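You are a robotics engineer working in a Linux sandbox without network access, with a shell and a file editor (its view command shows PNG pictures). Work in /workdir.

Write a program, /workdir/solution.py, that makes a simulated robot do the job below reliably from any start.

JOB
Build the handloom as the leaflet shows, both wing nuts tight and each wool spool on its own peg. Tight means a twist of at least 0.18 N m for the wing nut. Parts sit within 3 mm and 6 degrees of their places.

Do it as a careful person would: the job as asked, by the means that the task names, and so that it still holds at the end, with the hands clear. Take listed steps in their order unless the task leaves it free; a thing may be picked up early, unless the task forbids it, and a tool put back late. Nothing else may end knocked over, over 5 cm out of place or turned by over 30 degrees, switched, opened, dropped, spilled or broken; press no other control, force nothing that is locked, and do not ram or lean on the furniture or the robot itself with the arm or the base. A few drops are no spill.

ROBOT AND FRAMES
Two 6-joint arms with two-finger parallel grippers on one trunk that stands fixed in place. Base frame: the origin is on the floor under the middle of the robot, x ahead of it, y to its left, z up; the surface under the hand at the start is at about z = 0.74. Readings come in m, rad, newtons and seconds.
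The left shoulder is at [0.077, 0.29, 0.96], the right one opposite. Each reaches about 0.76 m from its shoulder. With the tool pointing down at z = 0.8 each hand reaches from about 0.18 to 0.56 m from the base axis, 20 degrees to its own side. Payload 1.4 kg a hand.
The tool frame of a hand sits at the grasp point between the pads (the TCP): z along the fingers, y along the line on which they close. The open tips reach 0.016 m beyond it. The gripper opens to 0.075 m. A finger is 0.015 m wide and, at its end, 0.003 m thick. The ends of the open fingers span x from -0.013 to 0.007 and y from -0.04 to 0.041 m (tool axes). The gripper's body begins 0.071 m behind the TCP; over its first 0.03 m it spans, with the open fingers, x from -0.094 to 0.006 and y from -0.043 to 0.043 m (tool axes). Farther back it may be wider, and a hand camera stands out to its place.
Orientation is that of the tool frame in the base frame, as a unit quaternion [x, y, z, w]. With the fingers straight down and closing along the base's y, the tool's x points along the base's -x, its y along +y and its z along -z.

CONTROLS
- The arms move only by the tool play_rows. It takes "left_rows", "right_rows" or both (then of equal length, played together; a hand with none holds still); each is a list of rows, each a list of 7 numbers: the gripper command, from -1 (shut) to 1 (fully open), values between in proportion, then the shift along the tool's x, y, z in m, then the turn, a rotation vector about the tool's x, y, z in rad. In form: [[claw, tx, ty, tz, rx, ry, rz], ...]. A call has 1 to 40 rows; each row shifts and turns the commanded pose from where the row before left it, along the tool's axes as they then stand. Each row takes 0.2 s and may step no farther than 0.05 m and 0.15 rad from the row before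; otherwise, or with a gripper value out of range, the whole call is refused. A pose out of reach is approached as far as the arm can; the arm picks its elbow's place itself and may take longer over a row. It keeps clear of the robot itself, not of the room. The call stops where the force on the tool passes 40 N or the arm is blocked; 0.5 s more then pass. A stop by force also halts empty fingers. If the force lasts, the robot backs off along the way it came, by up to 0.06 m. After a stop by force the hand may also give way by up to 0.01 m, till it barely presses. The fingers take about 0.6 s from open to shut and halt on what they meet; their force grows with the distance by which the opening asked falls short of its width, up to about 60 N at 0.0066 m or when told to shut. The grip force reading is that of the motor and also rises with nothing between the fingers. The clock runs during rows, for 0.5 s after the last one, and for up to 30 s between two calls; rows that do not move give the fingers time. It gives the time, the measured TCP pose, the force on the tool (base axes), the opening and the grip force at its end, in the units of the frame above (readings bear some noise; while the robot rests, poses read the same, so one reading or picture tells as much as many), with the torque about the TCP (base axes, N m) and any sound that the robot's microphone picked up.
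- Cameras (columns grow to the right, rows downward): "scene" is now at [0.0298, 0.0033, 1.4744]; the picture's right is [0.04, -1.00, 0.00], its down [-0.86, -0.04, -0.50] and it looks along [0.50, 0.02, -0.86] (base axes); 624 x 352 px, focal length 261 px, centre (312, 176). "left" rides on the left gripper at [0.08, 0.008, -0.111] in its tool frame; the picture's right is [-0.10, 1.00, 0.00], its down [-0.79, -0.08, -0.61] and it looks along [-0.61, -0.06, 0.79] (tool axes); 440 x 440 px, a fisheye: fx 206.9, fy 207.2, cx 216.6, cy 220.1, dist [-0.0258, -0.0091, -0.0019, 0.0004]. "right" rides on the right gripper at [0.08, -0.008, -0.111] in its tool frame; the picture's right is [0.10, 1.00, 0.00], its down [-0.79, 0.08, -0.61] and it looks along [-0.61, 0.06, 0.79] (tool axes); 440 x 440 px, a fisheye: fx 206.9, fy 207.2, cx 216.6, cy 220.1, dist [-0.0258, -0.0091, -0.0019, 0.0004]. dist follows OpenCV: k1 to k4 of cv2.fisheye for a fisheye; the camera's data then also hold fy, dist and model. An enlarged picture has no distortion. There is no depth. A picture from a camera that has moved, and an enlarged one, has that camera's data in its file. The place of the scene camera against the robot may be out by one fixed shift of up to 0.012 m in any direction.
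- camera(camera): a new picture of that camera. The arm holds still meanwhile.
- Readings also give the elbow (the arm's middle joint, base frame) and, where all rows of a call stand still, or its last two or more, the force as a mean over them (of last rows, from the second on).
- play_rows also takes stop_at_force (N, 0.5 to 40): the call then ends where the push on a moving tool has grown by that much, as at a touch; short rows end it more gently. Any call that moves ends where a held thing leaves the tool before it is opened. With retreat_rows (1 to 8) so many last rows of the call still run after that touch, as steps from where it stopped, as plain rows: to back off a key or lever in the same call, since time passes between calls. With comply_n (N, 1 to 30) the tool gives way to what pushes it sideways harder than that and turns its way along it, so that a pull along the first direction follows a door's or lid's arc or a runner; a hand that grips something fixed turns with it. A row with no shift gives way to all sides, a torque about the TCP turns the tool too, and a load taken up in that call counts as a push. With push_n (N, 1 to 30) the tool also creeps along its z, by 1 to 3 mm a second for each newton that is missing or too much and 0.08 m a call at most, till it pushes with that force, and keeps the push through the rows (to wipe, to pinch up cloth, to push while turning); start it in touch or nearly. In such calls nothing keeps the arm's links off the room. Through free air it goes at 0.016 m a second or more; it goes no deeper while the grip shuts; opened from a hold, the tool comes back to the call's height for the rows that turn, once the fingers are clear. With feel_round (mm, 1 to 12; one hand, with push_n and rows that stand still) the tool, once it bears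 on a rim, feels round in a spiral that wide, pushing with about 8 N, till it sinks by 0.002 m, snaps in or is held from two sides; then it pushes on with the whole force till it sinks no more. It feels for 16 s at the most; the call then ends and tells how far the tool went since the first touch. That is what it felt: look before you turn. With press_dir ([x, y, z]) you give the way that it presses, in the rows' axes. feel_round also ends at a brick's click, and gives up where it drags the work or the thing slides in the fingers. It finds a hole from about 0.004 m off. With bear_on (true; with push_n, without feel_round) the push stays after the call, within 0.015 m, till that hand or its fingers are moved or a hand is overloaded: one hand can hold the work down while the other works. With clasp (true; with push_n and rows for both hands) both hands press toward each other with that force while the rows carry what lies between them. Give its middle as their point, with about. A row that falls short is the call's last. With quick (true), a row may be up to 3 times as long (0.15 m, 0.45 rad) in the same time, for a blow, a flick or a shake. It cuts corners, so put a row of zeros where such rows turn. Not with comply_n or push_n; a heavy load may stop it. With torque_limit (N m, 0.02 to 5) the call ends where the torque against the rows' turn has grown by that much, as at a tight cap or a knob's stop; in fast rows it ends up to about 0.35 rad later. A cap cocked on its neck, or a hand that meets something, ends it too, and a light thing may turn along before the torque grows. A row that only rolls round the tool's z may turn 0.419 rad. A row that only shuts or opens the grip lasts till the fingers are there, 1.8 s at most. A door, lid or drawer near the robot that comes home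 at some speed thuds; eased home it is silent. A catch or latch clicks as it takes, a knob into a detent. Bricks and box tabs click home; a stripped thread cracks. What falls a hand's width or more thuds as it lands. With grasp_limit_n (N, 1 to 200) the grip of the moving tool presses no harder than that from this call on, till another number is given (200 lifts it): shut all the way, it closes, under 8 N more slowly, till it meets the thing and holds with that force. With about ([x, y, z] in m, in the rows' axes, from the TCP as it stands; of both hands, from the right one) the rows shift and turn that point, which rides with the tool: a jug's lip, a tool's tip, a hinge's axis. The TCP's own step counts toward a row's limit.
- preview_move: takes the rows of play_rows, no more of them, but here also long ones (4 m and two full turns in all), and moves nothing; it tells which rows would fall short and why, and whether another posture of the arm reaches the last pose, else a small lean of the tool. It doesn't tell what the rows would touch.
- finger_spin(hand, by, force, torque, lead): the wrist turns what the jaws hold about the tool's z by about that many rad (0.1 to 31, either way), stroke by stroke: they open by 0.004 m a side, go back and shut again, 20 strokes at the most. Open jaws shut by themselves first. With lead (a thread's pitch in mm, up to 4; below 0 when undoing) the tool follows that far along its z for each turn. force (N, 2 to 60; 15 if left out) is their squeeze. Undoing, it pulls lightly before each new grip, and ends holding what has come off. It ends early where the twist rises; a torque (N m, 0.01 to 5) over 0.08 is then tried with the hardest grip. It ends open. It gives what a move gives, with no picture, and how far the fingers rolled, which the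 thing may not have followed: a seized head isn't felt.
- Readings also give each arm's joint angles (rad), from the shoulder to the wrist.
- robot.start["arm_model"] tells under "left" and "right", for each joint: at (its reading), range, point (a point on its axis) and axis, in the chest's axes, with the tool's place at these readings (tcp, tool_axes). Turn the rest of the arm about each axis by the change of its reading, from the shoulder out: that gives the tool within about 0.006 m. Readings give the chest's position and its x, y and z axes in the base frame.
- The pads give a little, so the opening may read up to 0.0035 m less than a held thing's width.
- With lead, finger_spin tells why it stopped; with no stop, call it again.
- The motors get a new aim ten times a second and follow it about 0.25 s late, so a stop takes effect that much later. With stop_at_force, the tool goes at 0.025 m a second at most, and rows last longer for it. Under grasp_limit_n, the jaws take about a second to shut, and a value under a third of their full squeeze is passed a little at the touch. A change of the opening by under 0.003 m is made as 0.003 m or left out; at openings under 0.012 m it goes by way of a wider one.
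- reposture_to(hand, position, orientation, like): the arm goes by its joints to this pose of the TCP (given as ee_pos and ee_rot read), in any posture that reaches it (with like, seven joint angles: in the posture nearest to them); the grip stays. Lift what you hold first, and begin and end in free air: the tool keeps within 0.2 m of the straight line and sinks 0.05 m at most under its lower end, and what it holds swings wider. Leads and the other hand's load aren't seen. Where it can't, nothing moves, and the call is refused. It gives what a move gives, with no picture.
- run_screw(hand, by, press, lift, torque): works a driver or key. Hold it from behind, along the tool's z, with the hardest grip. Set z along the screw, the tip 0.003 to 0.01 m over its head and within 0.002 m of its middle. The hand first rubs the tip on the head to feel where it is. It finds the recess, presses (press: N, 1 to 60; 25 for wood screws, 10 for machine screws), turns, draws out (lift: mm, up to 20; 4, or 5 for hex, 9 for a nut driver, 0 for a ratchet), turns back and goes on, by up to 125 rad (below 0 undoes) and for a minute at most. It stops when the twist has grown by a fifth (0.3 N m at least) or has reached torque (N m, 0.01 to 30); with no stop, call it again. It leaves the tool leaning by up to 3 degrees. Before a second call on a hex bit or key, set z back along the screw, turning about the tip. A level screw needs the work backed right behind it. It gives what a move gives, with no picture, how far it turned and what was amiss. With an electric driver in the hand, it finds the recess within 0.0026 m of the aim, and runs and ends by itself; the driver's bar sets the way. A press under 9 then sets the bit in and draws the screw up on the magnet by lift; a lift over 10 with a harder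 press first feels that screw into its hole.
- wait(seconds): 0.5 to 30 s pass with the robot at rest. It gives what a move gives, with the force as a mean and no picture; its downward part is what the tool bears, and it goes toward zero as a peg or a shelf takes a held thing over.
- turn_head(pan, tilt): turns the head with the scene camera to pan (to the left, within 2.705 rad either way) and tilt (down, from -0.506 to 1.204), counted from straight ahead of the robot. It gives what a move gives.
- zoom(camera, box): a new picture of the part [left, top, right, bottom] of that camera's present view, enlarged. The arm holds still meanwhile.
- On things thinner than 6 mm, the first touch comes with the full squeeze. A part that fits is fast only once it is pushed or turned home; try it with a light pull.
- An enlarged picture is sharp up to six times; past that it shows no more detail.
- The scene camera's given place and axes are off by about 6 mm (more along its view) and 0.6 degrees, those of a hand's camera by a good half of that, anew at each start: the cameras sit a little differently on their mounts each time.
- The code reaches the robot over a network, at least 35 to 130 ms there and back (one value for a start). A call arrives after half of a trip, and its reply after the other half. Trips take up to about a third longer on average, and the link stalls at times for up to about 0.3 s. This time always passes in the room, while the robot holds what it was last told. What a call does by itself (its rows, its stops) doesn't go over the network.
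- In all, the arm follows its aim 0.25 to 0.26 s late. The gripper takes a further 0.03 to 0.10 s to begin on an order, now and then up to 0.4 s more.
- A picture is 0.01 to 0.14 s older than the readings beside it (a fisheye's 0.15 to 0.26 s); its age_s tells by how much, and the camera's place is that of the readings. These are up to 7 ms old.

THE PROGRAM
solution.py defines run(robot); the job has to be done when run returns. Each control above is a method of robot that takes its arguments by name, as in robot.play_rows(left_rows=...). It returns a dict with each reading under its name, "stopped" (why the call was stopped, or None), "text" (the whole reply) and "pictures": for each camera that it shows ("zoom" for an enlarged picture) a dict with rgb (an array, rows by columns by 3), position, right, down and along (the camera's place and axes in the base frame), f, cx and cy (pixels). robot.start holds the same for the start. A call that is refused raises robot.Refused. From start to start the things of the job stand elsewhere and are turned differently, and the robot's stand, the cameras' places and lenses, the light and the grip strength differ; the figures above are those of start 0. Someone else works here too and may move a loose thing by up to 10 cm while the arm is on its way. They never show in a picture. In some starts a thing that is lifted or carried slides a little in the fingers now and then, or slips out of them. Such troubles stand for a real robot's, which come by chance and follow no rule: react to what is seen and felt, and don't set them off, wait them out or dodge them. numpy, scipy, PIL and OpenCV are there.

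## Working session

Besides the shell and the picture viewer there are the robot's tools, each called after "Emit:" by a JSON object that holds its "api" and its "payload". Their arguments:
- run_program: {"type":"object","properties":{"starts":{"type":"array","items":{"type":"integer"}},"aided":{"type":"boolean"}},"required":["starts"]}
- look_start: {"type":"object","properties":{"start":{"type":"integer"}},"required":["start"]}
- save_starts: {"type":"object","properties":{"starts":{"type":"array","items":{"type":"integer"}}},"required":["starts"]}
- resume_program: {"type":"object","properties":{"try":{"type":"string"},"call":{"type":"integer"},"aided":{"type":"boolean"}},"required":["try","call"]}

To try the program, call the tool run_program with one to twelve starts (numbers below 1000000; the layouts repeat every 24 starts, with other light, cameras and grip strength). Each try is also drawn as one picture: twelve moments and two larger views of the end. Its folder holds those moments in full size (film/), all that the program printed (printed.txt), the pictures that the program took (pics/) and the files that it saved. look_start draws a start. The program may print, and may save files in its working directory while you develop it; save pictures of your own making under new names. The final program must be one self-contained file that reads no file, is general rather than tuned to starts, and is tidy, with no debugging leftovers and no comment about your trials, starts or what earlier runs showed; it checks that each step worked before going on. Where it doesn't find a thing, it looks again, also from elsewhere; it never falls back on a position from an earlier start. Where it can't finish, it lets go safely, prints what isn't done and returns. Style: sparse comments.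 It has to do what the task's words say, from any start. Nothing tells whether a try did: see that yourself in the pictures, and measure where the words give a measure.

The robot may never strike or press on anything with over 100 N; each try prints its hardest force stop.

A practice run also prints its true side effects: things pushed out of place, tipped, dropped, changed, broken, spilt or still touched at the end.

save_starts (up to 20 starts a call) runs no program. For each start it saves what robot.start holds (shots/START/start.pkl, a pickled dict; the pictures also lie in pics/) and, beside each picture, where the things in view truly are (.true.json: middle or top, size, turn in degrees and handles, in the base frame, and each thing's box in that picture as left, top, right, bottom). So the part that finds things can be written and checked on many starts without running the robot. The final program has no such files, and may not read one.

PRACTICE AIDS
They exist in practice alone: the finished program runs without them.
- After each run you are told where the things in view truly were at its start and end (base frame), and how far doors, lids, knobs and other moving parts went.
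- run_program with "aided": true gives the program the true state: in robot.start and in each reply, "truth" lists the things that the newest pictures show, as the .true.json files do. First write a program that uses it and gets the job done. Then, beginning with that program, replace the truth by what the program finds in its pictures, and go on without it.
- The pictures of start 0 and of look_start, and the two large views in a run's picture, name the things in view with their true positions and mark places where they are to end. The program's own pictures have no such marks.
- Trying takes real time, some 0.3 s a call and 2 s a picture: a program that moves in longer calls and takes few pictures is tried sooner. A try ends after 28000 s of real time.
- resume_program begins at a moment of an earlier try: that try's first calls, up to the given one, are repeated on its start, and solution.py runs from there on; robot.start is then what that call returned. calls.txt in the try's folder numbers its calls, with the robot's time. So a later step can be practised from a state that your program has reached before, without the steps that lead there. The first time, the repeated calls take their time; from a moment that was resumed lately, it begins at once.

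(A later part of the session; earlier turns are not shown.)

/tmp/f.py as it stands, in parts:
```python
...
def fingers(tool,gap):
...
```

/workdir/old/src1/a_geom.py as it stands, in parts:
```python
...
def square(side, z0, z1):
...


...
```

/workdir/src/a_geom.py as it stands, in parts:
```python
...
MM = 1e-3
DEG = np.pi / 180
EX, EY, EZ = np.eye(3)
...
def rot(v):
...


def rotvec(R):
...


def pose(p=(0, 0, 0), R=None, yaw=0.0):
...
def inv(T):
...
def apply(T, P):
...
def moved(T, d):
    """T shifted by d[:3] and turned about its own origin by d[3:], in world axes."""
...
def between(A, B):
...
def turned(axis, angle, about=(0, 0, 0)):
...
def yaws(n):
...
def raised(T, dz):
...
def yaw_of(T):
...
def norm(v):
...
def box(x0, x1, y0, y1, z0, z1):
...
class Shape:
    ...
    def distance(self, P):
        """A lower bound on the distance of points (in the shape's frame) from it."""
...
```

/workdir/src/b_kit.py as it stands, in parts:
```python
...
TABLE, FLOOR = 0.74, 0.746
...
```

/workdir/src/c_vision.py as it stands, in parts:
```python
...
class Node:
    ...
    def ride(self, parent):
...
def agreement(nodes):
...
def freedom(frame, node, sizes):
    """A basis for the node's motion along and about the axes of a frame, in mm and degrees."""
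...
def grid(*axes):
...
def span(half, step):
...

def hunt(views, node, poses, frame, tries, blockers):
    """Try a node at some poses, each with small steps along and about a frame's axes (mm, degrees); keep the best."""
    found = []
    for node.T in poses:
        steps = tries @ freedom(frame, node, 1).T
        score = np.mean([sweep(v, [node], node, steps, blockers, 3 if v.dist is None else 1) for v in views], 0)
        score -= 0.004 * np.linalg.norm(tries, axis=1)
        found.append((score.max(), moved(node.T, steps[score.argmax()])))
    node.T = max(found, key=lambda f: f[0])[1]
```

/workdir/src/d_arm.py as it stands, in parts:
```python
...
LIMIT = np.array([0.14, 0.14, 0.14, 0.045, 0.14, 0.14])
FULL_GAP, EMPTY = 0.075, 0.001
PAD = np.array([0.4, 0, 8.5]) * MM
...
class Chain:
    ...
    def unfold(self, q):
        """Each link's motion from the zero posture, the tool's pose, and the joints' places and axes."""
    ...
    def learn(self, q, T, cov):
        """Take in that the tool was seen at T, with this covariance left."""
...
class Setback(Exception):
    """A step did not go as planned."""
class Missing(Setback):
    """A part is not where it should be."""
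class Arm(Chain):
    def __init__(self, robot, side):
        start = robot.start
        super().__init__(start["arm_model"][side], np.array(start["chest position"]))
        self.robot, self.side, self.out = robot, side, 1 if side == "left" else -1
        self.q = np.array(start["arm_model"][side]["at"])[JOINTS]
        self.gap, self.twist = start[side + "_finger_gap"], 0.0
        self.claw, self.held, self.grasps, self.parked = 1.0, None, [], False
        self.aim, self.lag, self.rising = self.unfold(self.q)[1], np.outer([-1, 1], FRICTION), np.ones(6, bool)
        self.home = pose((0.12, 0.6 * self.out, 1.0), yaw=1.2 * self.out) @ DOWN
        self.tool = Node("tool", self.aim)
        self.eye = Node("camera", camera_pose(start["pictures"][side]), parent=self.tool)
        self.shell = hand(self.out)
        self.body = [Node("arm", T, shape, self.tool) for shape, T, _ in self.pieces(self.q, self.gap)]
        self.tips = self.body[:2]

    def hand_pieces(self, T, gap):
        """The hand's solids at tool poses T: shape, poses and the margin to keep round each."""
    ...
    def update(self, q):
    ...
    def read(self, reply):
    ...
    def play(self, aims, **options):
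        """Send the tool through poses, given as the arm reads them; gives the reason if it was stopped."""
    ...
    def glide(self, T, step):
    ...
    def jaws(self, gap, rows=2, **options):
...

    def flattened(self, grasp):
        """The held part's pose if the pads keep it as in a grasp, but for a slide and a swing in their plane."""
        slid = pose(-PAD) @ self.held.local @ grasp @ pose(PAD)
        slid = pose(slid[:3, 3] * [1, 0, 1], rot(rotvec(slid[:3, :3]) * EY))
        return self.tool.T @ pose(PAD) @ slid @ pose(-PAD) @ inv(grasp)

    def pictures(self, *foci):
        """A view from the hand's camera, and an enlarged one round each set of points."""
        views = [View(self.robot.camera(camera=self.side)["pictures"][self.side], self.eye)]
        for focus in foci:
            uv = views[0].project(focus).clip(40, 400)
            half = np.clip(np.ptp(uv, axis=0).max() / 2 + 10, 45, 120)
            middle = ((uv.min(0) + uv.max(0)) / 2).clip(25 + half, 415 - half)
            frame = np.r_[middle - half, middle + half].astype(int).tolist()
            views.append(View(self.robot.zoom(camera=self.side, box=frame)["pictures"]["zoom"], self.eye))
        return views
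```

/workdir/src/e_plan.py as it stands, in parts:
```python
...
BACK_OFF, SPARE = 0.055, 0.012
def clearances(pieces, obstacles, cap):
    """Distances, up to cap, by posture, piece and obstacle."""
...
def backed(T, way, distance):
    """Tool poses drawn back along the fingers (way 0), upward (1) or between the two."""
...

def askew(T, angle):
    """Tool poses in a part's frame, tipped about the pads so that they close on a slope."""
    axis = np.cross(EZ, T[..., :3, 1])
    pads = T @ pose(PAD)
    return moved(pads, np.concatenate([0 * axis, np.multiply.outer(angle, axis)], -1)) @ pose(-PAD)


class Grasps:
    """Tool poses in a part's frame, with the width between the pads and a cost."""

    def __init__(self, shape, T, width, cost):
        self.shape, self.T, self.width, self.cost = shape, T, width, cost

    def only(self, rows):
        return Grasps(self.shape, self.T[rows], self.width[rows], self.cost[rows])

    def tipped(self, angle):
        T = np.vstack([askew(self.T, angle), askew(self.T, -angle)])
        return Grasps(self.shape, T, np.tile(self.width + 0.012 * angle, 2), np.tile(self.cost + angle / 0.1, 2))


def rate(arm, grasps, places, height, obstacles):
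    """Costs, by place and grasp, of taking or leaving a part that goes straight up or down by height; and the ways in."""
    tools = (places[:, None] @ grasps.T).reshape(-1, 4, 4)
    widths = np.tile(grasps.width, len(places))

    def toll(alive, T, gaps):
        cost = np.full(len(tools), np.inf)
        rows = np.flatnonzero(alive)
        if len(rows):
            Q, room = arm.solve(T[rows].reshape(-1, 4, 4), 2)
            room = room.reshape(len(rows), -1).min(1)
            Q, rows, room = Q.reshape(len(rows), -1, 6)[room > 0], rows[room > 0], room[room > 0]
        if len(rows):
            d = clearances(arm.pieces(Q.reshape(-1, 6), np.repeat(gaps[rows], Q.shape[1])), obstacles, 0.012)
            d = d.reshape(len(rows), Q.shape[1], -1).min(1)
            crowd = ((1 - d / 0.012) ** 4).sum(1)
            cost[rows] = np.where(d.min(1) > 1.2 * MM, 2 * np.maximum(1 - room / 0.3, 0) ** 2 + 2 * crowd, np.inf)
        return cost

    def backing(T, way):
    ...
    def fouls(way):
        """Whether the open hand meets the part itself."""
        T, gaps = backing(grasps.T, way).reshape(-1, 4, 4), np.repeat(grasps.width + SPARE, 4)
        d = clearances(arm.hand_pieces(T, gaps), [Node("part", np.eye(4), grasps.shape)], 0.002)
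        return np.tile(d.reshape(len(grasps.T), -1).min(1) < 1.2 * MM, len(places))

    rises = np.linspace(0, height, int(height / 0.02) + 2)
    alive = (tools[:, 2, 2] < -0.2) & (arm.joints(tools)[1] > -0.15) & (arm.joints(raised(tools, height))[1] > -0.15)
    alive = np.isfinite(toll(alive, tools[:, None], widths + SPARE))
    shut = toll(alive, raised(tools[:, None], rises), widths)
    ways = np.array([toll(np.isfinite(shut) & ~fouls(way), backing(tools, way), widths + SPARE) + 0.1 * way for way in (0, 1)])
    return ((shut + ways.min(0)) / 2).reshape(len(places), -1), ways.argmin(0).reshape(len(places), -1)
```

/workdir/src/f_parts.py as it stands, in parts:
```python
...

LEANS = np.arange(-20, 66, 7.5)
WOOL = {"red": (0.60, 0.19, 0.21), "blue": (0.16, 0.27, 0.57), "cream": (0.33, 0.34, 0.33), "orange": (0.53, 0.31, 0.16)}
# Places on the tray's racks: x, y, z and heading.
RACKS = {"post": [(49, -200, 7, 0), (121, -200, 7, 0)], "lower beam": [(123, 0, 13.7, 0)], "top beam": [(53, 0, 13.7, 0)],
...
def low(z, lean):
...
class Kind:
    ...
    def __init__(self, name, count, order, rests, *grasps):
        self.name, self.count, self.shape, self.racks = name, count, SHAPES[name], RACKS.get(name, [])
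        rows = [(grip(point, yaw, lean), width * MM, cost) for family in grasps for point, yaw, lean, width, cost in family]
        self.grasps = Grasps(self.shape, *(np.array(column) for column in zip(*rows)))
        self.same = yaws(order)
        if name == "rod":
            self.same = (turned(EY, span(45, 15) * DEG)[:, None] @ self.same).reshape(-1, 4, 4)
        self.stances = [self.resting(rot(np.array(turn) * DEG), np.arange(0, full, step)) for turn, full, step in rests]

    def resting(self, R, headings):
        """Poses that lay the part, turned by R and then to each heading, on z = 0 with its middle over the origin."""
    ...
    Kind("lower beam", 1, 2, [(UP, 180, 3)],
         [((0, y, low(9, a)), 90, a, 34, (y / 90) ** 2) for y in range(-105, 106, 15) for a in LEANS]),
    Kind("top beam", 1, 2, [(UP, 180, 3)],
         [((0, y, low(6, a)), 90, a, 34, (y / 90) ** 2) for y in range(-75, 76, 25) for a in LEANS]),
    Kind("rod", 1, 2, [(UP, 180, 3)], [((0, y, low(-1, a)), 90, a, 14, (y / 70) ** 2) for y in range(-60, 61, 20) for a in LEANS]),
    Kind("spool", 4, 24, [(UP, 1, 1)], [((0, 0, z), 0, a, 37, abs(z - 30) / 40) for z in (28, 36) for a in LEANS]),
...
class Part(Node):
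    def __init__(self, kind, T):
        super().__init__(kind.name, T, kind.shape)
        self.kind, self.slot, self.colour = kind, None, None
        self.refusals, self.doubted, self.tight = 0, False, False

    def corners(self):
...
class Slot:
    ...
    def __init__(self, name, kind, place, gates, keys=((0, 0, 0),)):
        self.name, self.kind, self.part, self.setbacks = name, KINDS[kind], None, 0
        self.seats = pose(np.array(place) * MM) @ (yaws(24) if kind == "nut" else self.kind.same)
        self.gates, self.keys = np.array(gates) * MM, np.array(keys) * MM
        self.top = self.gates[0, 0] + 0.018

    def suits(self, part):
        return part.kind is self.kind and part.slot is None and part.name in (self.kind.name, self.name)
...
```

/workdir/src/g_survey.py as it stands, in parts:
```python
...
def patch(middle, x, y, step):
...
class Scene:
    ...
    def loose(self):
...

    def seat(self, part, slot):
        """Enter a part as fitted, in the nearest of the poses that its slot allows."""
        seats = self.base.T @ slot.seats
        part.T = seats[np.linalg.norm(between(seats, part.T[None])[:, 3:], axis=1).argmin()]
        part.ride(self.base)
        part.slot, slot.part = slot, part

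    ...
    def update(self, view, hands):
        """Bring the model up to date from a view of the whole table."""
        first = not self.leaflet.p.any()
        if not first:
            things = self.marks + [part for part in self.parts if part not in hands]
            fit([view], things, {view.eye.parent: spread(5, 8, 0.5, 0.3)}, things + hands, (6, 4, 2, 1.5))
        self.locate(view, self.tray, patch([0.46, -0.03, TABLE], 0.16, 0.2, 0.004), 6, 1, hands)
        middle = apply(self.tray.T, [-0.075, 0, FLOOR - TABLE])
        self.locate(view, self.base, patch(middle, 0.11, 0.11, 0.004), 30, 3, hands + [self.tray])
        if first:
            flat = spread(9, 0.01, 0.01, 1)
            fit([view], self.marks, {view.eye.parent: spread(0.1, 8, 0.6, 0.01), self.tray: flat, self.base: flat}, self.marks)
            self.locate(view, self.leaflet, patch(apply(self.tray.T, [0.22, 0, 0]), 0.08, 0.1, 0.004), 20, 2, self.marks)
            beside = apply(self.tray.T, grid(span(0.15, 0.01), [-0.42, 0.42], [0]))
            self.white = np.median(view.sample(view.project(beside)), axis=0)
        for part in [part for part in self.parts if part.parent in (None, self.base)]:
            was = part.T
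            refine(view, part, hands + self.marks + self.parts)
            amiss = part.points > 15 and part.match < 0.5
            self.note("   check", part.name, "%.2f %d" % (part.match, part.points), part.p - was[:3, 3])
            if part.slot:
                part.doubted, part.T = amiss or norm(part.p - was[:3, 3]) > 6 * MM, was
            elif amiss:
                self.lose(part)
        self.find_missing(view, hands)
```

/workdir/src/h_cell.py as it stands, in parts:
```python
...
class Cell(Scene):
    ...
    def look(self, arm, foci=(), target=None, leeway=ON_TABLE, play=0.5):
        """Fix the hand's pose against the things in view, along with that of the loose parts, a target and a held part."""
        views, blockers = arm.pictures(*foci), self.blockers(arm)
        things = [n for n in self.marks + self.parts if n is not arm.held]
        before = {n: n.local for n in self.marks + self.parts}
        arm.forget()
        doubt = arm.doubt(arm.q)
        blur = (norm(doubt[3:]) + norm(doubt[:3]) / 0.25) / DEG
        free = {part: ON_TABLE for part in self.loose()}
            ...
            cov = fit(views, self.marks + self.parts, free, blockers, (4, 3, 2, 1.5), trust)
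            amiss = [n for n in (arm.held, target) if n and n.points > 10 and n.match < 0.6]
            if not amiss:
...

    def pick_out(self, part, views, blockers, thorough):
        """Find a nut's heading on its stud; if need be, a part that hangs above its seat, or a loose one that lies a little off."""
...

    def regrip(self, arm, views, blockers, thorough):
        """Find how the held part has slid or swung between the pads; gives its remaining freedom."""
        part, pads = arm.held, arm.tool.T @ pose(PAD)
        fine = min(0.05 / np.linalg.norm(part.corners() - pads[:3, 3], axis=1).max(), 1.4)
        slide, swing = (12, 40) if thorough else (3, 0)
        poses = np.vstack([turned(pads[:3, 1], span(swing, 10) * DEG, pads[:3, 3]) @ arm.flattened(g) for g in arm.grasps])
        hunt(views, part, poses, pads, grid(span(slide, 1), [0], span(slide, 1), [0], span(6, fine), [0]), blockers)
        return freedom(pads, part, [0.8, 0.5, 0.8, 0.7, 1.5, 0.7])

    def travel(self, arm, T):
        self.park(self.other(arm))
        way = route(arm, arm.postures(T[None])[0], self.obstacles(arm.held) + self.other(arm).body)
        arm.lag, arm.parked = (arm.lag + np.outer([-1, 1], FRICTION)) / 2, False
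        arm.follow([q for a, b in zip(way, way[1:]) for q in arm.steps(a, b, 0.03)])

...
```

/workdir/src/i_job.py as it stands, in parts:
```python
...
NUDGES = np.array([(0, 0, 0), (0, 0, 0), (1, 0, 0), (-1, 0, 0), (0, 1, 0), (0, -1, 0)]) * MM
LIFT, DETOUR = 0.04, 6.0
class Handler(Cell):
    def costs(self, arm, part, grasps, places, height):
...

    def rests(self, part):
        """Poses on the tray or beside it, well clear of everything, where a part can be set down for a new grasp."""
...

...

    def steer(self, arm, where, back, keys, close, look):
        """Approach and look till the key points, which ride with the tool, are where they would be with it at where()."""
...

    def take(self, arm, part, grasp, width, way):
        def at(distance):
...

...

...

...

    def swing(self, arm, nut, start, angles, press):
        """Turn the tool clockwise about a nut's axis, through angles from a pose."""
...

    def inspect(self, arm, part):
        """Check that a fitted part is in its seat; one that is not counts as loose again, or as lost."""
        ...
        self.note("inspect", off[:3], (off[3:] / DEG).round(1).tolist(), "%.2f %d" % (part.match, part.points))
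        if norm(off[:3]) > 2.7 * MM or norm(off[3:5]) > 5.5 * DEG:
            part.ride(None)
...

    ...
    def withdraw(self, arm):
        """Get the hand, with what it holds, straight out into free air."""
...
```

View /workdir/v/a.png

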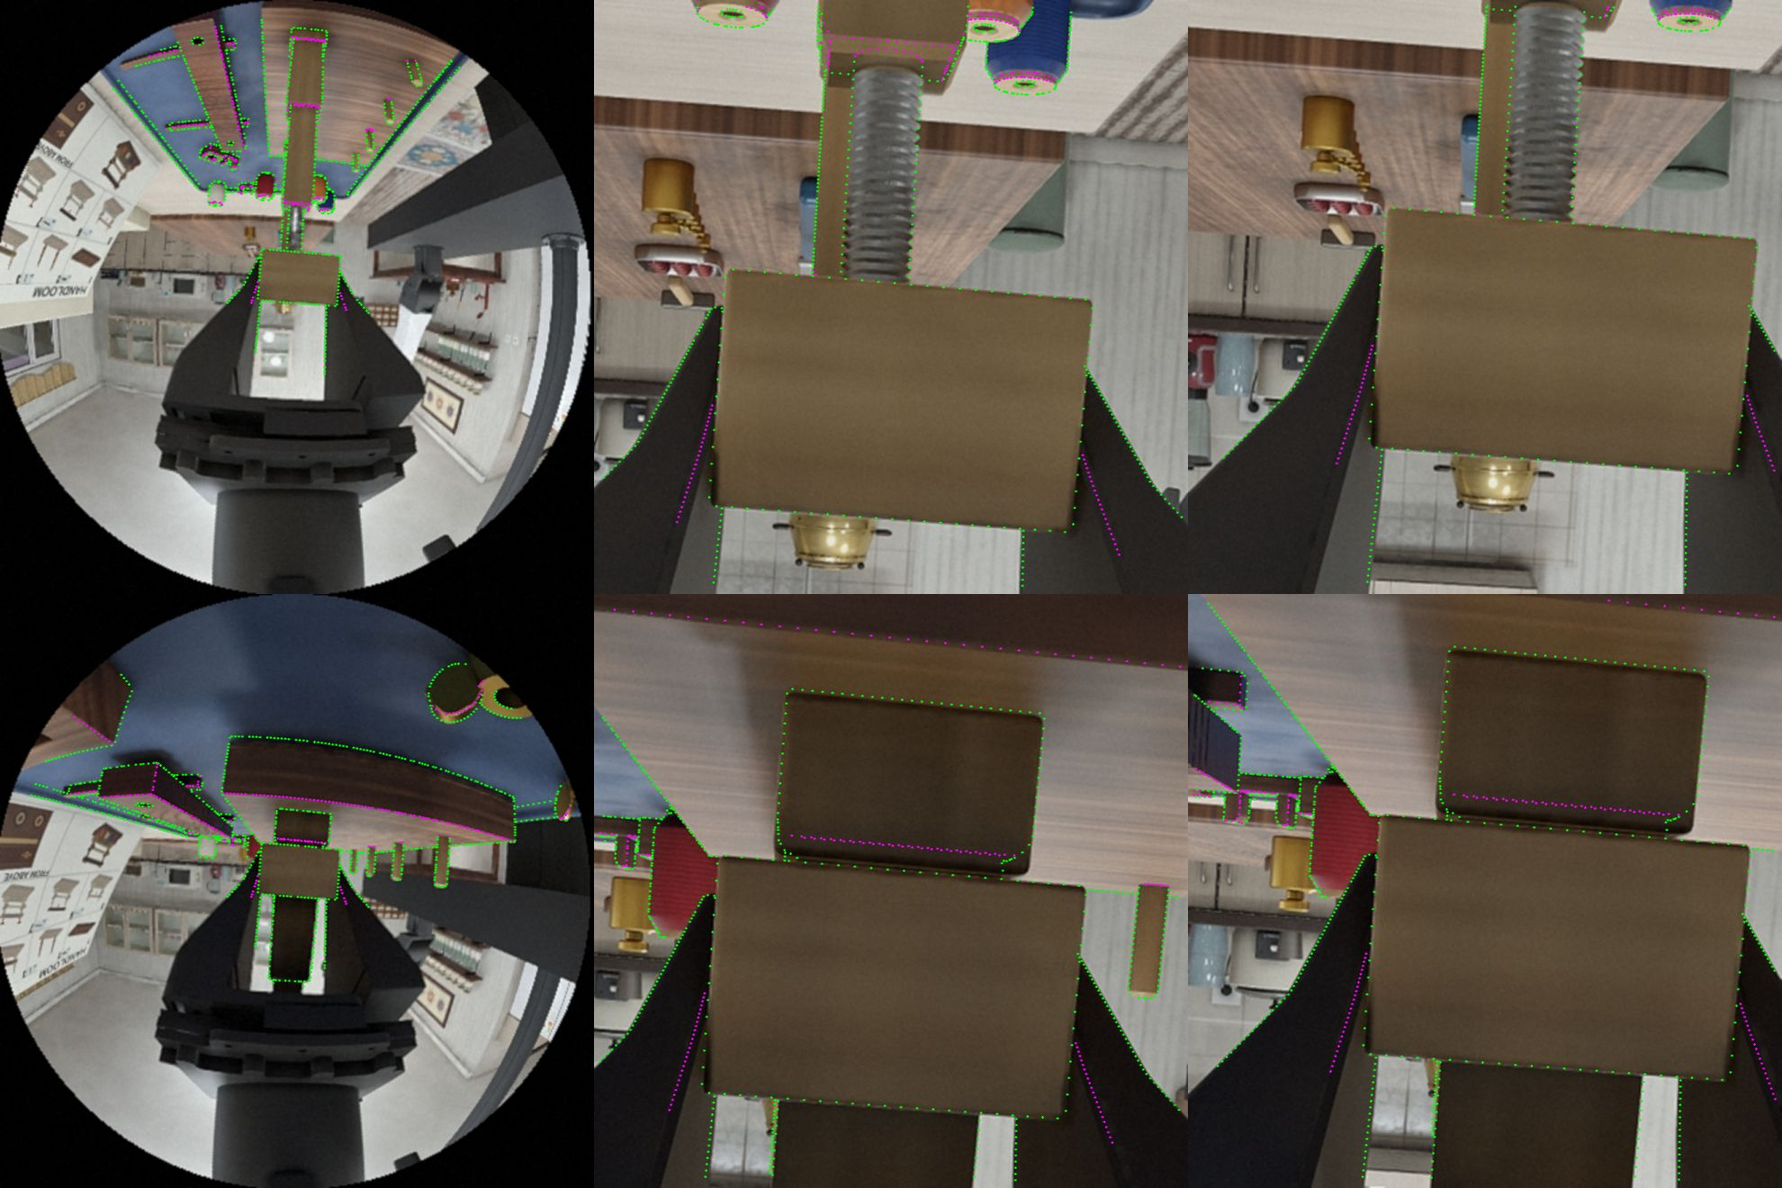

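```bash
cd /workdir && f(){ awk -v a=$2 -v b=$3 '$1>=a && $1<=b' runs/031_start$1/log.txt | grep -v "CHECKP\|   check" | cut -c1-230 | sed 's/base \[[^]]*\]//' | cut -c1-175; }; f 6 274 295; echo; f 2 222 260 | grep -v "  move" | tail -22; f 13 134 153; grep -h "find\|SETB" runs/031_start13/log.txt | head -30
```

```text
274   move l 22 miss [ 1.2 -1.7  6.3 -0.9 -0.5 -0.3] F [-0.75, 2.61, 5.07] gap 33.6
277 look l agree 0.84 tool [ 0.3  0.7  0.1 -0.1 -0.   0.1]   held 137/0.93 d[ 2.2 -0.   1.8 -0.1  1.3  0.1] est-true [ 4.4 -3.3  0.8] tilt 0.6/1  2.7s
277 down 2.8866322927885157
278   move l 4 miss [ 1.8 -0.2  8.6 -0.9 -0.2  0.2] F [-3.72, 3.66, 7.87] gap 33.6
281 look l agree 0.87 tool [-0.7 -0.4  0.6 -0.  -0.  -0.1]   held 128/0.93 d[-0.6 -0.  -0.6  0.  -0.4 -0. ] est-true [ 4.6 -2.3  2.1] tilt 1.4/1  2.5s
281 down 6.265754592012618
282   move l 6 miss [ 2.  -2.4 15.3 -1.6 -0.4 -0.3] F [-7.96, 6.68, 9.32] gap 33.6
285 look l agree 0.87 tool [-0.   1.  -0.   0.   0.   0.1]   held 135/0.99 d[-0.1  0.  -0.4  0.2 -0.2 -0.3] est-true [ 3.4 -2.1  1.7] tilt 1.8/1  3.2s
285 down 7.6159224994397645
285 SETBACK lower beam the lower beam does not go home
285 step lower beam
286   move l 34 miss [  0.3   3.2 -10.3   1.1   0.6   0.4] F [-0.75, -0.17, -4.87] gap 33.6
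287   move l 31 miss [ 2.4  2.1 -2.6 -0.1 -0.5 -0.1] F [-1.14, -3.56, -3.14] gap 33.6
295    find top beam 0.77 [ 538.91 -133.05  753.7 ]
295    find spool 0.85 [336.04 169.36 746.  ]
295 step left post
295 SETBACK left post no place to set the lower beam down
295 step left post

231 look l agree 0.83 tool [-0.   0.4 -0.2  0.1  0.1 -0. ]   held 163/0.95 d[-0.1  0.   0.1 -0.1  0.   0.2] est-true [-0.8 22.9  1.2] tilt 0.7/1  1.6s
231   steer [ 0.14 -1.6   2.67]
234 look l agree 0.87 tool [ 0.6 -1.5  0.4 -0.2 -0.1 -0.2]   held 181/0.98 d[ 0.   0.  -0.3 -0.  -0.1  0. ] est-true [-1.  22.1  2.1] tilt 0.5/0  1.6s
234 gate 2.0 2.2114388984475486
237 look l agree 0.86 tool [-0.3  0.8 -0.3  0.1  0.   0.1]   held 163/0.98 d[-0.1 -0.   0.1  0.   0.   0. ] est-true [-0.8 22.2  1.9] tilt 0.3/0  1.5s
237   steer [ 0.24 -0.72  0.94]
240 look l agree 0.86 tool [ 0.1 -0.   0.4 -0.  -0.1  0.1]   held 163/0.98 d[ 0.1  0.1 -0.1 -0.1  0.   0.1] est-true [-0.5 22.7  2. ] tilt 0.5/0  1.6s
240 gate 2.0 2.1599038562744033
243 look l agree 0.84 tool [ 0.4 -0.   0.   0.1  0.  -0.1]   held 181/0.98 d[-0.  -0.1 -0.1  0.2 -0.  -0.2] est-true [ 0.1 21.5  2.4] tilt 0.4/1  1.6s
243   steer [-0.73 -0.17 -0.56]
246 look l agree 0.89 tool [-0.  -0.6  0.  -0.2  0.   0. ]   held 181/0.99 d[ 0.1 -0.1 -0.1  0.1 -0.   0. ] est-true [-1.1 22.4  2. ] tilt 0.6/0  1.5s
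246 gate 2.0 2.0752854514323182
249 look l agree 0.85 tool [ 0.3  0.2  0.   0.1  0.  -0. ]   held 181/0.98 d[-0.   0.1  0.  -0.1  0.   0. ] est-true [ 0.1 22.1  2.4] tilt 0.3/1  1.4s
249   steer [ 0.52 -1.59 -0.51]
252 look l agree 0.84 tool [ 0.2  0.5  0.3  0.1 -0.1  0.1]   held 163/0.99 d[ 0.   0.1  0.1 -0.1  0.   0.2] est-true [ 0.7 22.4  2.5] tilt 0.5/0  1.5s
252 gate 2.0 2.5320488563400634
255 look l agree 0.86 tool [ 0.1 -0.3 -0.1  0.   0.  -0.1]   held 163/0.98 d[-0.1 -0.1  0.1  0.1  0.  -0.1] est-true [ 0.4 21.   2.4] tilt 0.1/0  1.9s
255   steer [-0.21  0.64  1.55]
258 look l agree 0.87 tool [ 0.2  0.1  0.   0.  -0.1  0. ]   held 163/0.98 d[ 0.   0.   0.  -0.  -0.   0.1] est-true [ 0.6 21.4  2.4] tilt 0.6/0  1.7s
258 gate 2.0 2.483346523542873
258 SETBACK lower beam the lower beam does not go on
258 step lower beam
134 look r agree 0.93 tool [ 0.1 -1.3 -1.  -0.1  0.1 -0.2]  post 403/0.85 d[-0.8 -0.1  1.  -0.  -0.4  0.3]est-true [-15.8   3.8   1.4] tilt 0.5/0   1.5s
134 inspect [-0.19 -0.09  0.97] [-0.0, -0.4, 0.3] 0.85 403
134 step lower beam
134 plan lower beam right 2.8 [563.89 -36.66 753.67] [   0.   -105.     11.26] [   0.    819.15 -573.58] tip 0 1
136   move r 21 miss [-1.5 -1.2  1.3 -0.3  0.2 -0.2] F [-11.04, 1.61, 0.72] gap 45.8
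138 look r agree 0.91 tool [ 0.6  2.4  1.6 -0.1 -0.5 -0. ]  lower beam 301/0.98 d[-0.2  1.1 -0.  -0.  -0.  -0.3]est-true [-14.3   4.4  -0.5] tilt 0.2/0  ['bracket 0.41'] 1.9s
139   move r 10 miss [-1.8 -0.5 -1.2 -0.2  0.2 -0.1] F [-7.92, 0.34, 1.74] gap 45.8
141 look r agree 0.86 tool [ 0.3 -2.2  0.1 -0.  -0.  -0.3]  lower beam 227/0.90 d[-0.4  0.4  0.1 -0.1  0.   0.1]est-true [-14.7   4.9  -0.5] tilt 0.2/0  ['bracket 0.35'] 1.5s
141   steer [1.19 3.17 1.29]
142   move r 9 miss [ 1.8  0.4  2.5  0.  -0.4 -0.2] F [1.14, -0.9, 1.52] gap 45.8
144 look r agree 0.90 tool [ 0.3 -0.4 -0.2 -0.  -0.1  0. ]  lower beam 240/0.97 d[ 0.2 -0.   0.1 -0.  -0.  -0.1]est-true [-14.5   4.8  -0.4] tilt 0.2/0  ['bracket 0.28'] 1.4s
144 SETBACK lower beam something has been moved
144 step lower beam
145   move r 29 miss [ 0.2 -0.7 -0.1 -0.  -0.3  0.3] F [1.49, -3.28, 1.12] gap 45.8
153    find nut 0.74 [ 654.04 -316.62  740.  ]
153 step lower beam
153 plan lower beam right 3.4 [563.75 -36.74 753.75] [   0.   -105.     11.26] [   0.    819.15 -573.58] tip 0 1
10    find post 0.80 [ 563.93 -236.15  747.  ]
10    find post 0.78 [ 493.5  -236.39  747.  ]
10    find lower beam 0.86 [565.11 -36.89 753.71]
10    find top beam 0.82 [495.96 -36.91 753.7 ]
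10    find rod 0.84 [ 440.49 -355.33  760.99]
10    find spool 0.84 [363.56 191.77 746.  ]
10    find spool 0.83 [559.91 253.75 746.  ]
10    find spool 0.77 [296.15 299.56 746.  ]
10    find spool 0.74 [490.24 306.35 746.  ]
10    find bracket 0.88 [447.03 163.15 746.  ]
10    find bracket 0.72 [695.43 220.32 740.  ]
10    find nut 0.77 [ 297.76 -292.15  746.  ]
10    find nut 0.54 [ 402.94 -135.44  771.7 ]
144 SETBACK lower beam something has been moved
153    find nut 0.74 [ 654.04 -316.62  740.  ]
324 SETBACK left bracket no way to bring the left bracket
334 SETBACK left bracket no way to bring the left bracket
341 SETBACK left bracket no way to bring the left bracket
348 SETBACK left bracket no way to bring the left bracket
355 SETBACK left bracket no way to bring the left bracket
```

```bash
cd /workdir && grep -h "check rod\|offset" runs/031_start9/log.txt | head -8; grep -h "   check" runs/031_start*/log.txt | awk '{m=$(NF-4); if ($0 ~ /\[ /) {}; print}' | python3 -c "
import sys,re,collections
import numpy as np
D=collections.defaultdict(list)
for l in sys.stdin:
    m=re.match(r'\d+\s+check (.*) (\d\.\d\d) (\d+) \[(.*)\]',l)
    if m: D[m[1].split()[-1] if 'spool' in m[1] else m[1]].append((float(m[2]),int(m[3]),np.linalg.norm([float(x) for x in m[4].split()])))
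for k,v in D.items():
    v=np.array(v);print(k,len(v),'match q',np.percentile(v[:,0],[0,5,25,50]).round(2),'pts',np.percentile(v[:,1],[0,50]),'shift',np.percentile(v[:,2],[50,90,100]).round(1))
"; grep CHECKP runs/031_start9/log.txt | cut -c1-70 | awk 'NR%2==1' | head -20; head -3 runs/031_start9/calls.txt; tail -2 runs/031_start9/calls.txt | cut -c1-200
```

```text
226    check rod 0.28 135 [5.09 1.29 0.  ]
283    check rod 0.26 135 [-0.07  1.37 -0.  ]
447    check rod 0.92 153 [ 0.    1.12 -0.  ]
564    check rod 0.86 153 [-1.16  1.99 -0.  ]
619    check rod 0.79 153 [-0.04  2.37 -0.  ]
641    check rod 0.81 153 [ 0.12  2.75 -0.  ]
881    check rod 0.81 151 [-0.94  4.4  -0.  ]
921    check rod 0.77 151 [-1.1   4.56 -0.  ]
post 72 match q [0.18 0.22 0.82 0.85] pts [ 24. 136.] shift [0.6 2.9 4. ]
top beam 35 match q [0.16 0.79 0.88 0.93] pts [146. 165.] shift [0.7 2.8 4. ]
rod 36 match q [0.26 0.36 0.79 0.98] pts [131. 136.] shift [1.2 4.7 5.3]
spool 144 match q [0.34 0.61 0.92 0.96] pts [42.  78.5] shift [0.5 2.7 5.4]
bracket 72 match q [0.7  0.74 0.83 0.9 ] pts [ 82. 107.] shift [0.8 2.2 5.7]
nut 64 match q [0.57 0.61 0.92 0.95] pts [39. 49.] shift [0.3 1.5 2.5]
lower beam 17 match q [0.98 0.98 0.99 0.99] pts [161. 168.] shift [0.5 1.7 3.3]
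36 CHECKPOINT left post t=47 real=57
95 CHECKPOINT right post t=129 real=198
149 CHECKPOINT lower beam t=198 real=315
226 CHECKPOINT lower beam t=296 real=553
300 CHECKPOINT right bracket t=382 real=731
346 CHECKPOINT left bracket t=457 real=862
390 CHECKPOINT heddle rod t=526 real=1001
447 CHECKPOINT top beam t=597 real=1138
497 CHECKPOINT left wing nut t=663 real=1252
564 CHECKPOINT left wing nut t=778 real=1460
641 CHECKPOINT left wing nut t=905 real=1675
850 CHECKPOINT right wing nut t=1284 real=2507
921 CHECKPOINT right wing nut t=1375 real=2679
996 CHECKPOINT right wing nut t=1546 real=2829
1 1.3 s reposture_to
2 2.6 s reposture_to
3 3.8 s turn_head
1041 1690.3 s play_rows
1042 1690.4 s camera
```

```bash
cd /workdir && cp -r src old/src_v3 && python3 - <<'E'
def sub(p,*pairs):
    s=open(p).read()
    for a,b in pairs:
        assert s.count(a)==1,(p,a,s.count(a))
        s=s.replace(a,b)
    open(p,'w').write(s)
def cut(p,a,b,new):
    s=open(p).read();i=s.index(a);j=s.index(b,i) if b else len(s);open(p,'w').write(s[:i]+new+s[j:])

sub('src/c_vision.py',('def hunt(views, node, poses, frame, tries, blockers):','def hunt(views, node, poses, frame, tries, blockers, toll=0.004):'),
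 ('score -= 0.004 * np','score -= toll * np'))

sub('src/d_arm.py',('FULL_GAP, EMPTY = 0.075, 0.001','FULL_GAP, THIN, EMPTY = 0.075, 0.006, 0.001'),
 ('self.claw, self.held, self.grasps, self.parked = 1.0, None, [], False','self.claw, self.parked = 1.0, False\n        self.held = self.anchor = self.bound = None'))
cut('src/d_arm.py','    def flattened(','    def pictures(','''    def unclamp(self, gap):
        """Stop pressing, then open the fingers."""
        self.play([self.unfold(self.q + self.lag.mean(0))[1]])
        self.jaws(gap)

''')

cut('src/e_plan.py','def askew(','def rate(','''class Grasps:
    """Tool poses in a part's frame, before and after the pads have squared it, with its width and a cost."""

    def __init__(self, shape, T, width, cost, square=None):
        self.shape, self.T, self.width, self.cost = shape, T, width, cost
        self.square = T if square is None else square

    def only(self, rows):
        return Grasps(self.shape, self.T[rows], self.width[rows], self.cost[rows], self.square[rows])

    def squared(self):
        return Grasps(self.shape, self.square, self.width, self.cost)

    def askew(self, tip, twist):
        """The same grasps with the hand tipped or twisted either way about the pads."""
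        turn = np.cross(EZ, self.T[:, :3, 1]) * tip + EZ * twist
        T = np.vstack([moved(self.T @ pose(PAD), np.c_[0 * turn, side * turn]) for side in (1, -1)]) @ pose(-PAD)
        width, cost = self.width + 0.012 * (tip + twist), self.cost + 10 * tip + 3 * twist
        return Grasps(self.shape, T, np.tile(width, 2), np.tile(cost, 2), np.tile(self.T, (2, 1, 1)))


''')

sub('src/f_parts.py',('''        self.same = yaws(order)
''','''        thin = self.grasps.only(self.grasps.width < THIN)
        self.families = [self.grasps] + [self.grasps.askew(tip * DEG, 0) for tip in (6, 12, 18, 24)]
        self.families += [thin.askew(0, twist * DEG) for twist in (20, 35, 50) if len(thin.T)]
        self.same = yaws(order)
'''),
('''         [((0, y, low(9, a)), 90, a, 34, (y / 90) ** 2) for y in range(-105, 106, 15) for a in LEANS]),''',
 '''         [((0, -118, 14), 90, a, 34, (a - 45) / 10) for a in (48, 50, 52)],
         [((0, y, low(9, a)), 90, a, 34, (y / 90) ** 2) for y in range(-90, 91, 30) for a in STEEP]),'''),
('for y in range(-75, 76, 25) for a in LEANS]','for y in range(-75, 76, 25) for a in STEEP]'),
('for y in range(-60, 61, 20) for a in LEANS]','for y in range(-60, 61, 20) for a in STEEP]'),
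('LEANS = np.arange(-20, 66, 7.5)\n','LEANS = np.arange(-20, 66, 7.5)\nSTEEP = LEANS[LEANS < 45]  # at greater leans the camera sees a long part end on\n'),
('''        self.top = self.gates[0, 0] + 0.018
''','''        self.top = self.gates[0, 0] + 0.018
        self.slack = 1.8 * MM if kind == "rod" else 2.7 * MM
'''),
('self.refusals, self.doubted, self.tight = 0, False, False','self.refusals, self.alarms, self.doubted, self.tight = 0, 0, False, False'))

sub('src/g_survey.py',('''    def seat(self, part, slot):
        """Enter a part as fitted, in the nearest of the poses that its slot allows."""
        seats = self.base.T @ slot.seats
        part.T = seats[np.linalg.norm(between(seats, part.T[None])[:, 3:], axis=1).argmin()]
        part.ride(self.base)
''','''    def nearest_seat(self, part, slot):
        return slot.seats[np.linalg.norm(between(self.base.T @ slot.seats, part.T[None])[:, 3:], axis=1).argmin()]

    def offset(self, part, seat, keys):
        """How far the part's key points are from where they would be in a seat: sideways and upward."""
        d = apply(part.T, keys) - apply(self.base.T @ seat, keys)
        return np.linalg.norm(d[:, :2], axis=1).max(), d[:, 2].max()

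    def seat(self, part, slot):
        part.T = self.base.T @ self.nearest_seat(part, slot)
        part.ride(self.base)
'''),
('part.doubted, part.T = amiss or norm(part.p - was[:3, 3]) > 6 * MM, was','part.doubted, part.T = part.doubted or amiss or norm(part.p - was[:3, 3]) > 6 * MM, was'))

cut('src/h_cell.py','            amiss = [n for n in (arm.held','    def pick_out(','''            amiss = [n for n in (arm.held, target) if n and n.points > 25 and n.match < 0.6]
            if not amiss:
                break
        fair = agreement(things) > 0.4
        for node in before:
            if not fair or (node in free and node.match < (0.45 if node in (target, arm.held, self.base) else 0.7)):
                node.local = before[node]
        if fair:
            arm.learn(arm.q, arm.tool.T, cov[arm.tool])
        arm.update(arm.q)
        if not fair:
            raise Setback("the %s camera does not show what it should" % arm.side)
        for part in self.loose():
            if part.points > 40 and part.match < 0.3 and norm(part.p - arm.tool.p) < 0.25 and part.alarms < 2:
                self.stale, part.alarms = True, part.alarms + 1
        if arm.held:
            arm.held.doubted = arm.held in amiss and arm.held.match < 0.45
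        if target in amiss and target.match < 0.45:
            raise Missing("the %s is not where it was" % target.name)
        return views

''')
cut('src/h_cell.py','    def regrip(','    def travel(','''    def regrip(self, arm, views, blockers, thorough):
        """Find whether the held part has slid or swung between the pads; gives its remaining freedom."""
        part, pads = arm.held, arm.tool.T @ pose(PAD)
        part.local = arm.anchor
        fine = min(0.05 / np.linalg.norm(part.corners() - pads[:3, 3], axis=1).max(), 1.4)
        slide, swing = (12, 40) if thorough else (3, 0)
        poses = turned(pads[:3, 1], span(swing, 10) * DEG, pads[:3, 3]) @ part.T
        tries = grid(span(slide, 1), [0], span(slide, 1), [0], span(6, fine), [0])
        hunt(views, part, poses, pads, tries, blockers, 0.4 / np.clip(part.points, 5, 100))
        arm.anchor = part.local
        return freedom(pads, part, [0.8, 0.5, 0.8, 0.7, 1.5, 0.7])

''')
sub('src/h_cell.py',('''        before = {n: n.local for n in self.marks + self.parts}
''','''        before, anchor = {n: n.local for n in self.marks + self.parts}, arm.anchor
'''),('''            arm.held.doubted = arm.held in amiss and arm.held.match < 0.45
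''','''            arm.held.doubted = arm.held in amiss and arm.held.match < 0.45
            arm.anchor = anchor if arm.held.doubted else arm.anchor
'''))

p='src/i_job.py'
cut(p,'    def rests(','    def steer(','''    def fitting(self, arm, part, grasps, slot):
        """Costs and ways out, by seat and grasp, of fitting a part; a pinch on a thin edge is too weak for that."""
        cost, way = self.costs(arm, part, grasps.squared(), self.base.T @ slot.seats, slot.top)
        return np.where(grasps.width < 3 * THIN - 4 * MM - EMPTY * 2, np.inf, cost) if False else cost + np.where(grasps.pinch, np.inf, 0), way

    def rests(self, part):
        """Poses on the tray or beside it, well clear of everything, where a part can be set down for a new grasp."""
        spots = patch([0, 0, 0], 0.12, 0.48, 0.04)
        spots[:, 2] = (FLOOR - TABLE) * (abs(spots[:, 1]) < 0.37)
        spots, others = apply(self.tray.T, spots), [n for n in self.marks + self.parts if n is not part]
        room = np.min([n.shape.distance(apply(inv(n.T), spots + 0.007 * EZ)) for n in others], 0)
        found = []
        for spot in spots[np.argsort(np.hypot(*(spots - self.base.p)[:, :2].T) - 4 * np.minimum(room, 0.08))]:
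            if len(found) < 120:
                places = pose(spot) @ part.kind.resting(np.eye(3), np.arange(0, 360, 30))
                found += list(places[clearances([(part.shape, places, 0)], others, 0.02).min((1, 2)) > 0.008])
        return np.reshape(found, (-1, 4, 4))

    def onward(self, part, slot):
        """The resting poses from which some arm can take a part to its slot, and the cost of that."""
        places, grasps = self.rests(part), part.kind.grasps
        total = np.full(len(places), np.inf)
        for arm in self.arms if len(places) else ():
            put = self.fitting(arm, part, grasps, slot)[0].min(0) + grasps.cost
            best = np.argsort(put)[:8]
            total = np.minimum(total, (self.costs(arm, part, grasps.only(best), places, LIFT)[0] + put[best]).min(1))
        best = np.argsort(total)[:30]
        return places[best], np.minimum(total[best], 4 * DETOUR)

    def plan(self, slot, parts):
        """The best way to take one of some parts, in a grasp that can fit it or else set it down; None if there is none."""
        plans, takes, onward = [(np.inf, None)], [], {}

        def best():
            return min(plans, key=lambda plan: plan[0])

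        def add(put, arm, part, grasps, take, way):
            turn, i = np.unravel_index((take + put).argmin(), take.shape)
            plans.append((take[turn, i] + put[i], (arm, part, slot.kind.same[turn], grasps.only(i), way[turn, i])))

        for grasps, part, arm in itertools.product(slot.kind.families, parts, self.arms):
            if grasps is slot.kind.grasps or best()[0] > grasps.cost.min() + 2:
                take, way = self.costs(arm, part, grasps, part.T @ slot.kind.same, LIFT)
                take = take + grasps.cost + self.rng.uniform(0, min(slot.setbacks, 3), take.shape)
                rows = np.flatnonzero(np.isfinite(take.min(0)))
                if len(rows):
                    takes.append((arm, part, grasps.only(rows), take[:, rows], way[:, rows]))
                    add(self.fitting(arm, part, grasps.only(rows), slot)[0].min(0), *takes[-1])
        for arm, part, grasps, take, way in takes:
            if best()[0] > take.min() + DETOUR:
                places, then = onward[part] = onward.get(part) or self.onward(part, slot)
                if len(places):
                    put = self.costs(arm, part, grasps.squared(), places, LIFT)[0] + then[:, None]
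                    add(put.min(0) + DETOUR - 2, arm, part, grasps, take, way)
        self.cost = best()[0]
        return best()[1]

    def slot_for(self, part):
        return next(slot for slot in self.slots if slot.suits(part) and not slot.part)

    def clear_way(self, slot, parts):
        """A plan to take up the thing that keeps the hands from some parts."""
        near = sorted(self.loose(), key=lambda other: min(norm(other.p - part.p) for part in parts))
        for other in [other for other in near if other not in parts][:4]:
            self.parts.remove(other)
            freed = self.plan(slot, parts)
            self.parts.append(other)
            if freed:
                return self.plan(self.slot_for(other), [other])

    def fetch(self, slot):
        """Take up a part for a slot; one that is on its way into it is not drawn out again."""
        parts = list(filter(slot.suits, self.parts))
        offsets = [self.offset(part, self.nearest_seat(part, slot), slot.keys) for part in parts]
        begun = [part for part, (side, above) in zip(parts, offsets) if side < 0.012 and -0.012 < above < slot.gates[-1, 0] - 2.5 * MM]
        plan = self.plan(slot, begun or parts) or self.clear_way(slot, begun or parts)
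        if not plan:
            raise Setback("no way to bring the %s" % slot.name)
        arm, part, turn, grasp, way = plan
        part.T = part.T @ turn
        self.note("plan", slot.name, arm.side, "%.1f" % self.cost, part.name, part.p, apply(grasp.T, PAD), grasp.T[:3, 2],
                  "skew %.0f" % (norm(between(grasp.T, grasp.square)[3:]) / DEG), way)
        self.take(arm, part, grasp, way)
        if part in begun:
            arm.bound = slot
        else:
            arm.glide(raised(arm.tool.T, LIFT), 0.004)
            self.look(arm, [part.corners()])
            self.withdraw(arm)

''')
sub(p,('''        return np.where(grasps.width < 3 * THIN - 4 * MM - EMPTY * 2, np.inf, cost) if False else cost + np.where(grasps.pinch, np.inf, 0), way''',
'''        return np.where(grasps.width < THIN, np.inf, cost), way'''))
cut(p,'    def take(','    def swing(','''    def take(self, arm, part, grasp, way):
        def at(distance):
            return backed(part.T @ grasp.T, way, distance)

        def look():
            self.look(arm, [apply(at(0), box(-20, 20, -30, 30, 0, 20) * MM)], part)
            if self.stale:
                raise Setback("something has been moved")

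        arm.jaws(grasp.gap)
        self.travel(arm, at(BACK_OFF))
        look()
        back = (at(0.014) - at(0))[:3, 3]
        self.steer(arm, lambda: at(0.022), back, lambda: [PAD], 2.5 * MM, look)
        self.steer(arm, lambda: at(0), back, lambda: [PAD], 1.3 * MM, look)
        arm.jaws(0, rows=3, grasp_limit_n=25 if part.kind.name == "spool" or grasp.width < THIN else 200)
        self.note("gap", arm.gap, grasp.width)
        if not max(0.75 * grasp.width - 2 * MM, EMPTY) < arm.gap < 1.1 * grasp.width + 4 * MM:
            raise Setback("the %s is not in the fingers" % part.name)
        part.ride(arm.tool)
        slid = pose(-PAD) @ part.local @ grasp.T @ pose(PAD)
        part.local = pose(slid[:3, 3] * [1, 0, 1] + PAD, rot(rotvec(slid[:3, :3]) * EY)) @ pose(-PAD) @ inv(grasp.square)
        arm.held, arm.anchor, part.points = part, part.local, 100

    def lower(self, arm, seat, slot=None):
        """Bring the held part straight down to a pose in the base's frame, lining it up afresh at each of a slot's gates."""
        part, keys = arm.held, slot.keys if slot else np.zeros((1, 3))

        def at(height, nudge=NUDGES[0]):
            return pose(nudge + height * EZ) @ self.base.T @ seat @ inv(part.local)

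        def look():
            spots = apply(part.T, keys)
            spots = spots if np.ptp(spots, axis=0).max() > 0.1 else spots.mean(0)[None]
            self.look(arm, [p + box(-15, 15, -15, 15, -15, 20) * MM for p in spots])
            if slot and part.doubted:
                raise Setback("the %s has shifted in the fingers" % part.name)
            return self.offset(part, seat, keys)

        if not arm.bound:
            self.travel(arm, at(slot.top if slot else 0.03))
        side, above = look()
        for height, close in slot.gates if slot and not arm.bound else ():
            for nudge in NUDGES:
                self.steer(arm, lambda: at(height + 0.004, nudge), 0.014 * EZ, lambda: apply(part.local, keys), close, look)
                arm.glide(at(max(height - 0.007, -0.003), nudge), 0.002)
                side, above = look()
                self.note("gate", height, side, above)
                if above < max(height - 2.5 * MM, 1.5 * MM):
                    break
            else:
                raise Setback("the %s does not go on" % part.name)
        arm.bound = slot
        for press in (0.003, 0.008, 0.014):
            if above > 1.2 * MM or (slot and side > 0.7 * slot.slack):
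                arm.glide(at(-press if above > 1.2 * MM else MM), 0.003)
                before, (side, above) = above, look()
                self.note("down", side, above)
                if before - 0.7 * MM < above < 4 * MM and above > 1.2 * MM:
                    break

    def let_go(self, arm):
        """Open the fingers; a part that was going into a slot counts as fitted till it is checked."""
        part, slot, arm.held, arm.bound = arm.held, arm.bound, None, None
        part.ride(None)
        part.doubted = bool(slot)
        if slot:
            self.seat(part, slot)
        arm.unclamp(arm.gap + SPARE + 2 * MM)

    def in_hand(self, arm):
        return Grasps(arm.held.shape, inv(arm.held.local)[None], np.array([arm.gap]), np.zeros(1))

    def set_down(self, arm):
        """Leave the held part on the tray, where it can be taken in a better grasp."""
        part = arm.held
        places, onward = self.onward(part, self.slot_for(part))
        if len(places):
            cost, way = self.costs(arm, part, self.in_hand(arm), places, LIFT)
            cost = cost[:, 0] + onward
        if not len(places) or not np.isfinite(cost.min()):
            raise Setback("no place to set the %s down" % part.name)
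        place = places[cost.argmin()]
        self.note("set down", place[:3, 3], "%.1f" % cost.min())
        self.lower(arm, inv(self.base.T) @ place)
        self.let_go(arm)
        part.T, part.refusals = pose(np.r_[part.p[:2], place[2, 3]], yaw=yaw_of(part.T)), 0
        arm.glide(backed(arm.tool.T, way[cost.argmin(), 0], BACK_OFF), 0.006)
        self.look(arm, [part.corners()], part)

    def deliver(self, arm, slot):
        """Fit the held part, or set it down if this grasp does not serve."""
        part = arm.held
        cost, way = (x[:, 0] for x in self.fitting(arm, part, self.in_hand(arm), slot))
        turns = np.cumprod([np.roll(cost, k) < 3 for k in range(1, 9)], 0).sum(0) * (slot.kind.name == "nut")
        best = (cost - 0.3 * turns).argmin()
        self.note("deliver", "%.1f" % cost[best], turns[best])
        if not arm.bound and (cost[best] > 2 * DETOUR or part.refusals > 2):
            return self.set_down(arm)
        part.refusals += 1
        if arm.bound:
            turns[best] = 0
        self.lower(arm, self.nearest_seat(part, slot) if arm.bound else slot.seats[best], slot)
        if turns[best]:
            self.swing(arm, part, arm.tool.T, np.arange(1, 3 * turns[best] + 1) * 5 * DEG, 3 * MM)
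        self.let_go(arm)
        arm.glide(backed(arm.tool.T, way[best], BACK_OFF), 0.006)
        self.inspect(arm, part)

''')
sub(p,('if norm(off[:3]) > 2.7 * MM or','if norm(off[:3]) > slot.slack or'))
sub('src/e_plan.py',('''    def __init__(self, shape, T, width, cost, square=None):
        self.shape, self.T, self.width, self.cost = shape, T, width, cost
        self.square = T if square is None else square
''','''    def __init__(self, shape, T, width, cost, square=None, gap=None):
        self.shape, self.T, self.width, self.cost = shape, T, width, cost
        self.square, self.gap = (T, width + SPARE) if square is None else (square, gap)
'''),('self.cost[rows], self.square[rows])','self.cost[rows], self.square[rows], self.gap[rows])'),
('''        width, cost = self.width + 0.012 * (tip + twist), self.cost + 10 * tip + 3 * twist
        return Grasps(self.shape, T, np.tile(width, 2), np.tile(cost, 2), np.tile(self.T, (2, 1, 1)))
''','''        rest = self.width, self.cost + 10 * tip + 3 * twist, self.T, self.gap + 0.012 * (tip + twist)
        return Grasps(self.shape, T, *(np.concatenate([x, x]) for x in rest))
'''),
('    widths = np.tile(grasps.width, len(places))\n','    widths, gaps = np.tile(grasps.width, len(places)), np.tile(grasps.gap, len(places))\n'),
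('def toll(alive, T, gaps):','def toll(alive, T, opening):'),('np.repeat(gaps[rows], Q.shape[1])','np.repeat(opening[rows], Q.shape[1])'),
('''        T, gaps = backing(grasps.T, way).reshape(-1, 4, 4), np.repeat(grasps.width + SPARE, 4)
        d = clearances(arm.hand_pieces(T, gaps), [''','''        pieces = arm.hand_pieces(backing(grasps.T, way).reshape(-1, 4, 4), np.repeat(grasps.gap, 4))
        d = clearances(pieces, ['''),
('tools[:, None], widths + SPARE)','tools[:, None], gaps)'),('backing(tools, way), widths + SPARE)','backing(tools, way), gaps)'))
E
grep -n "grasps\b" src/j_job.py | head
```

```text
(no output)
```

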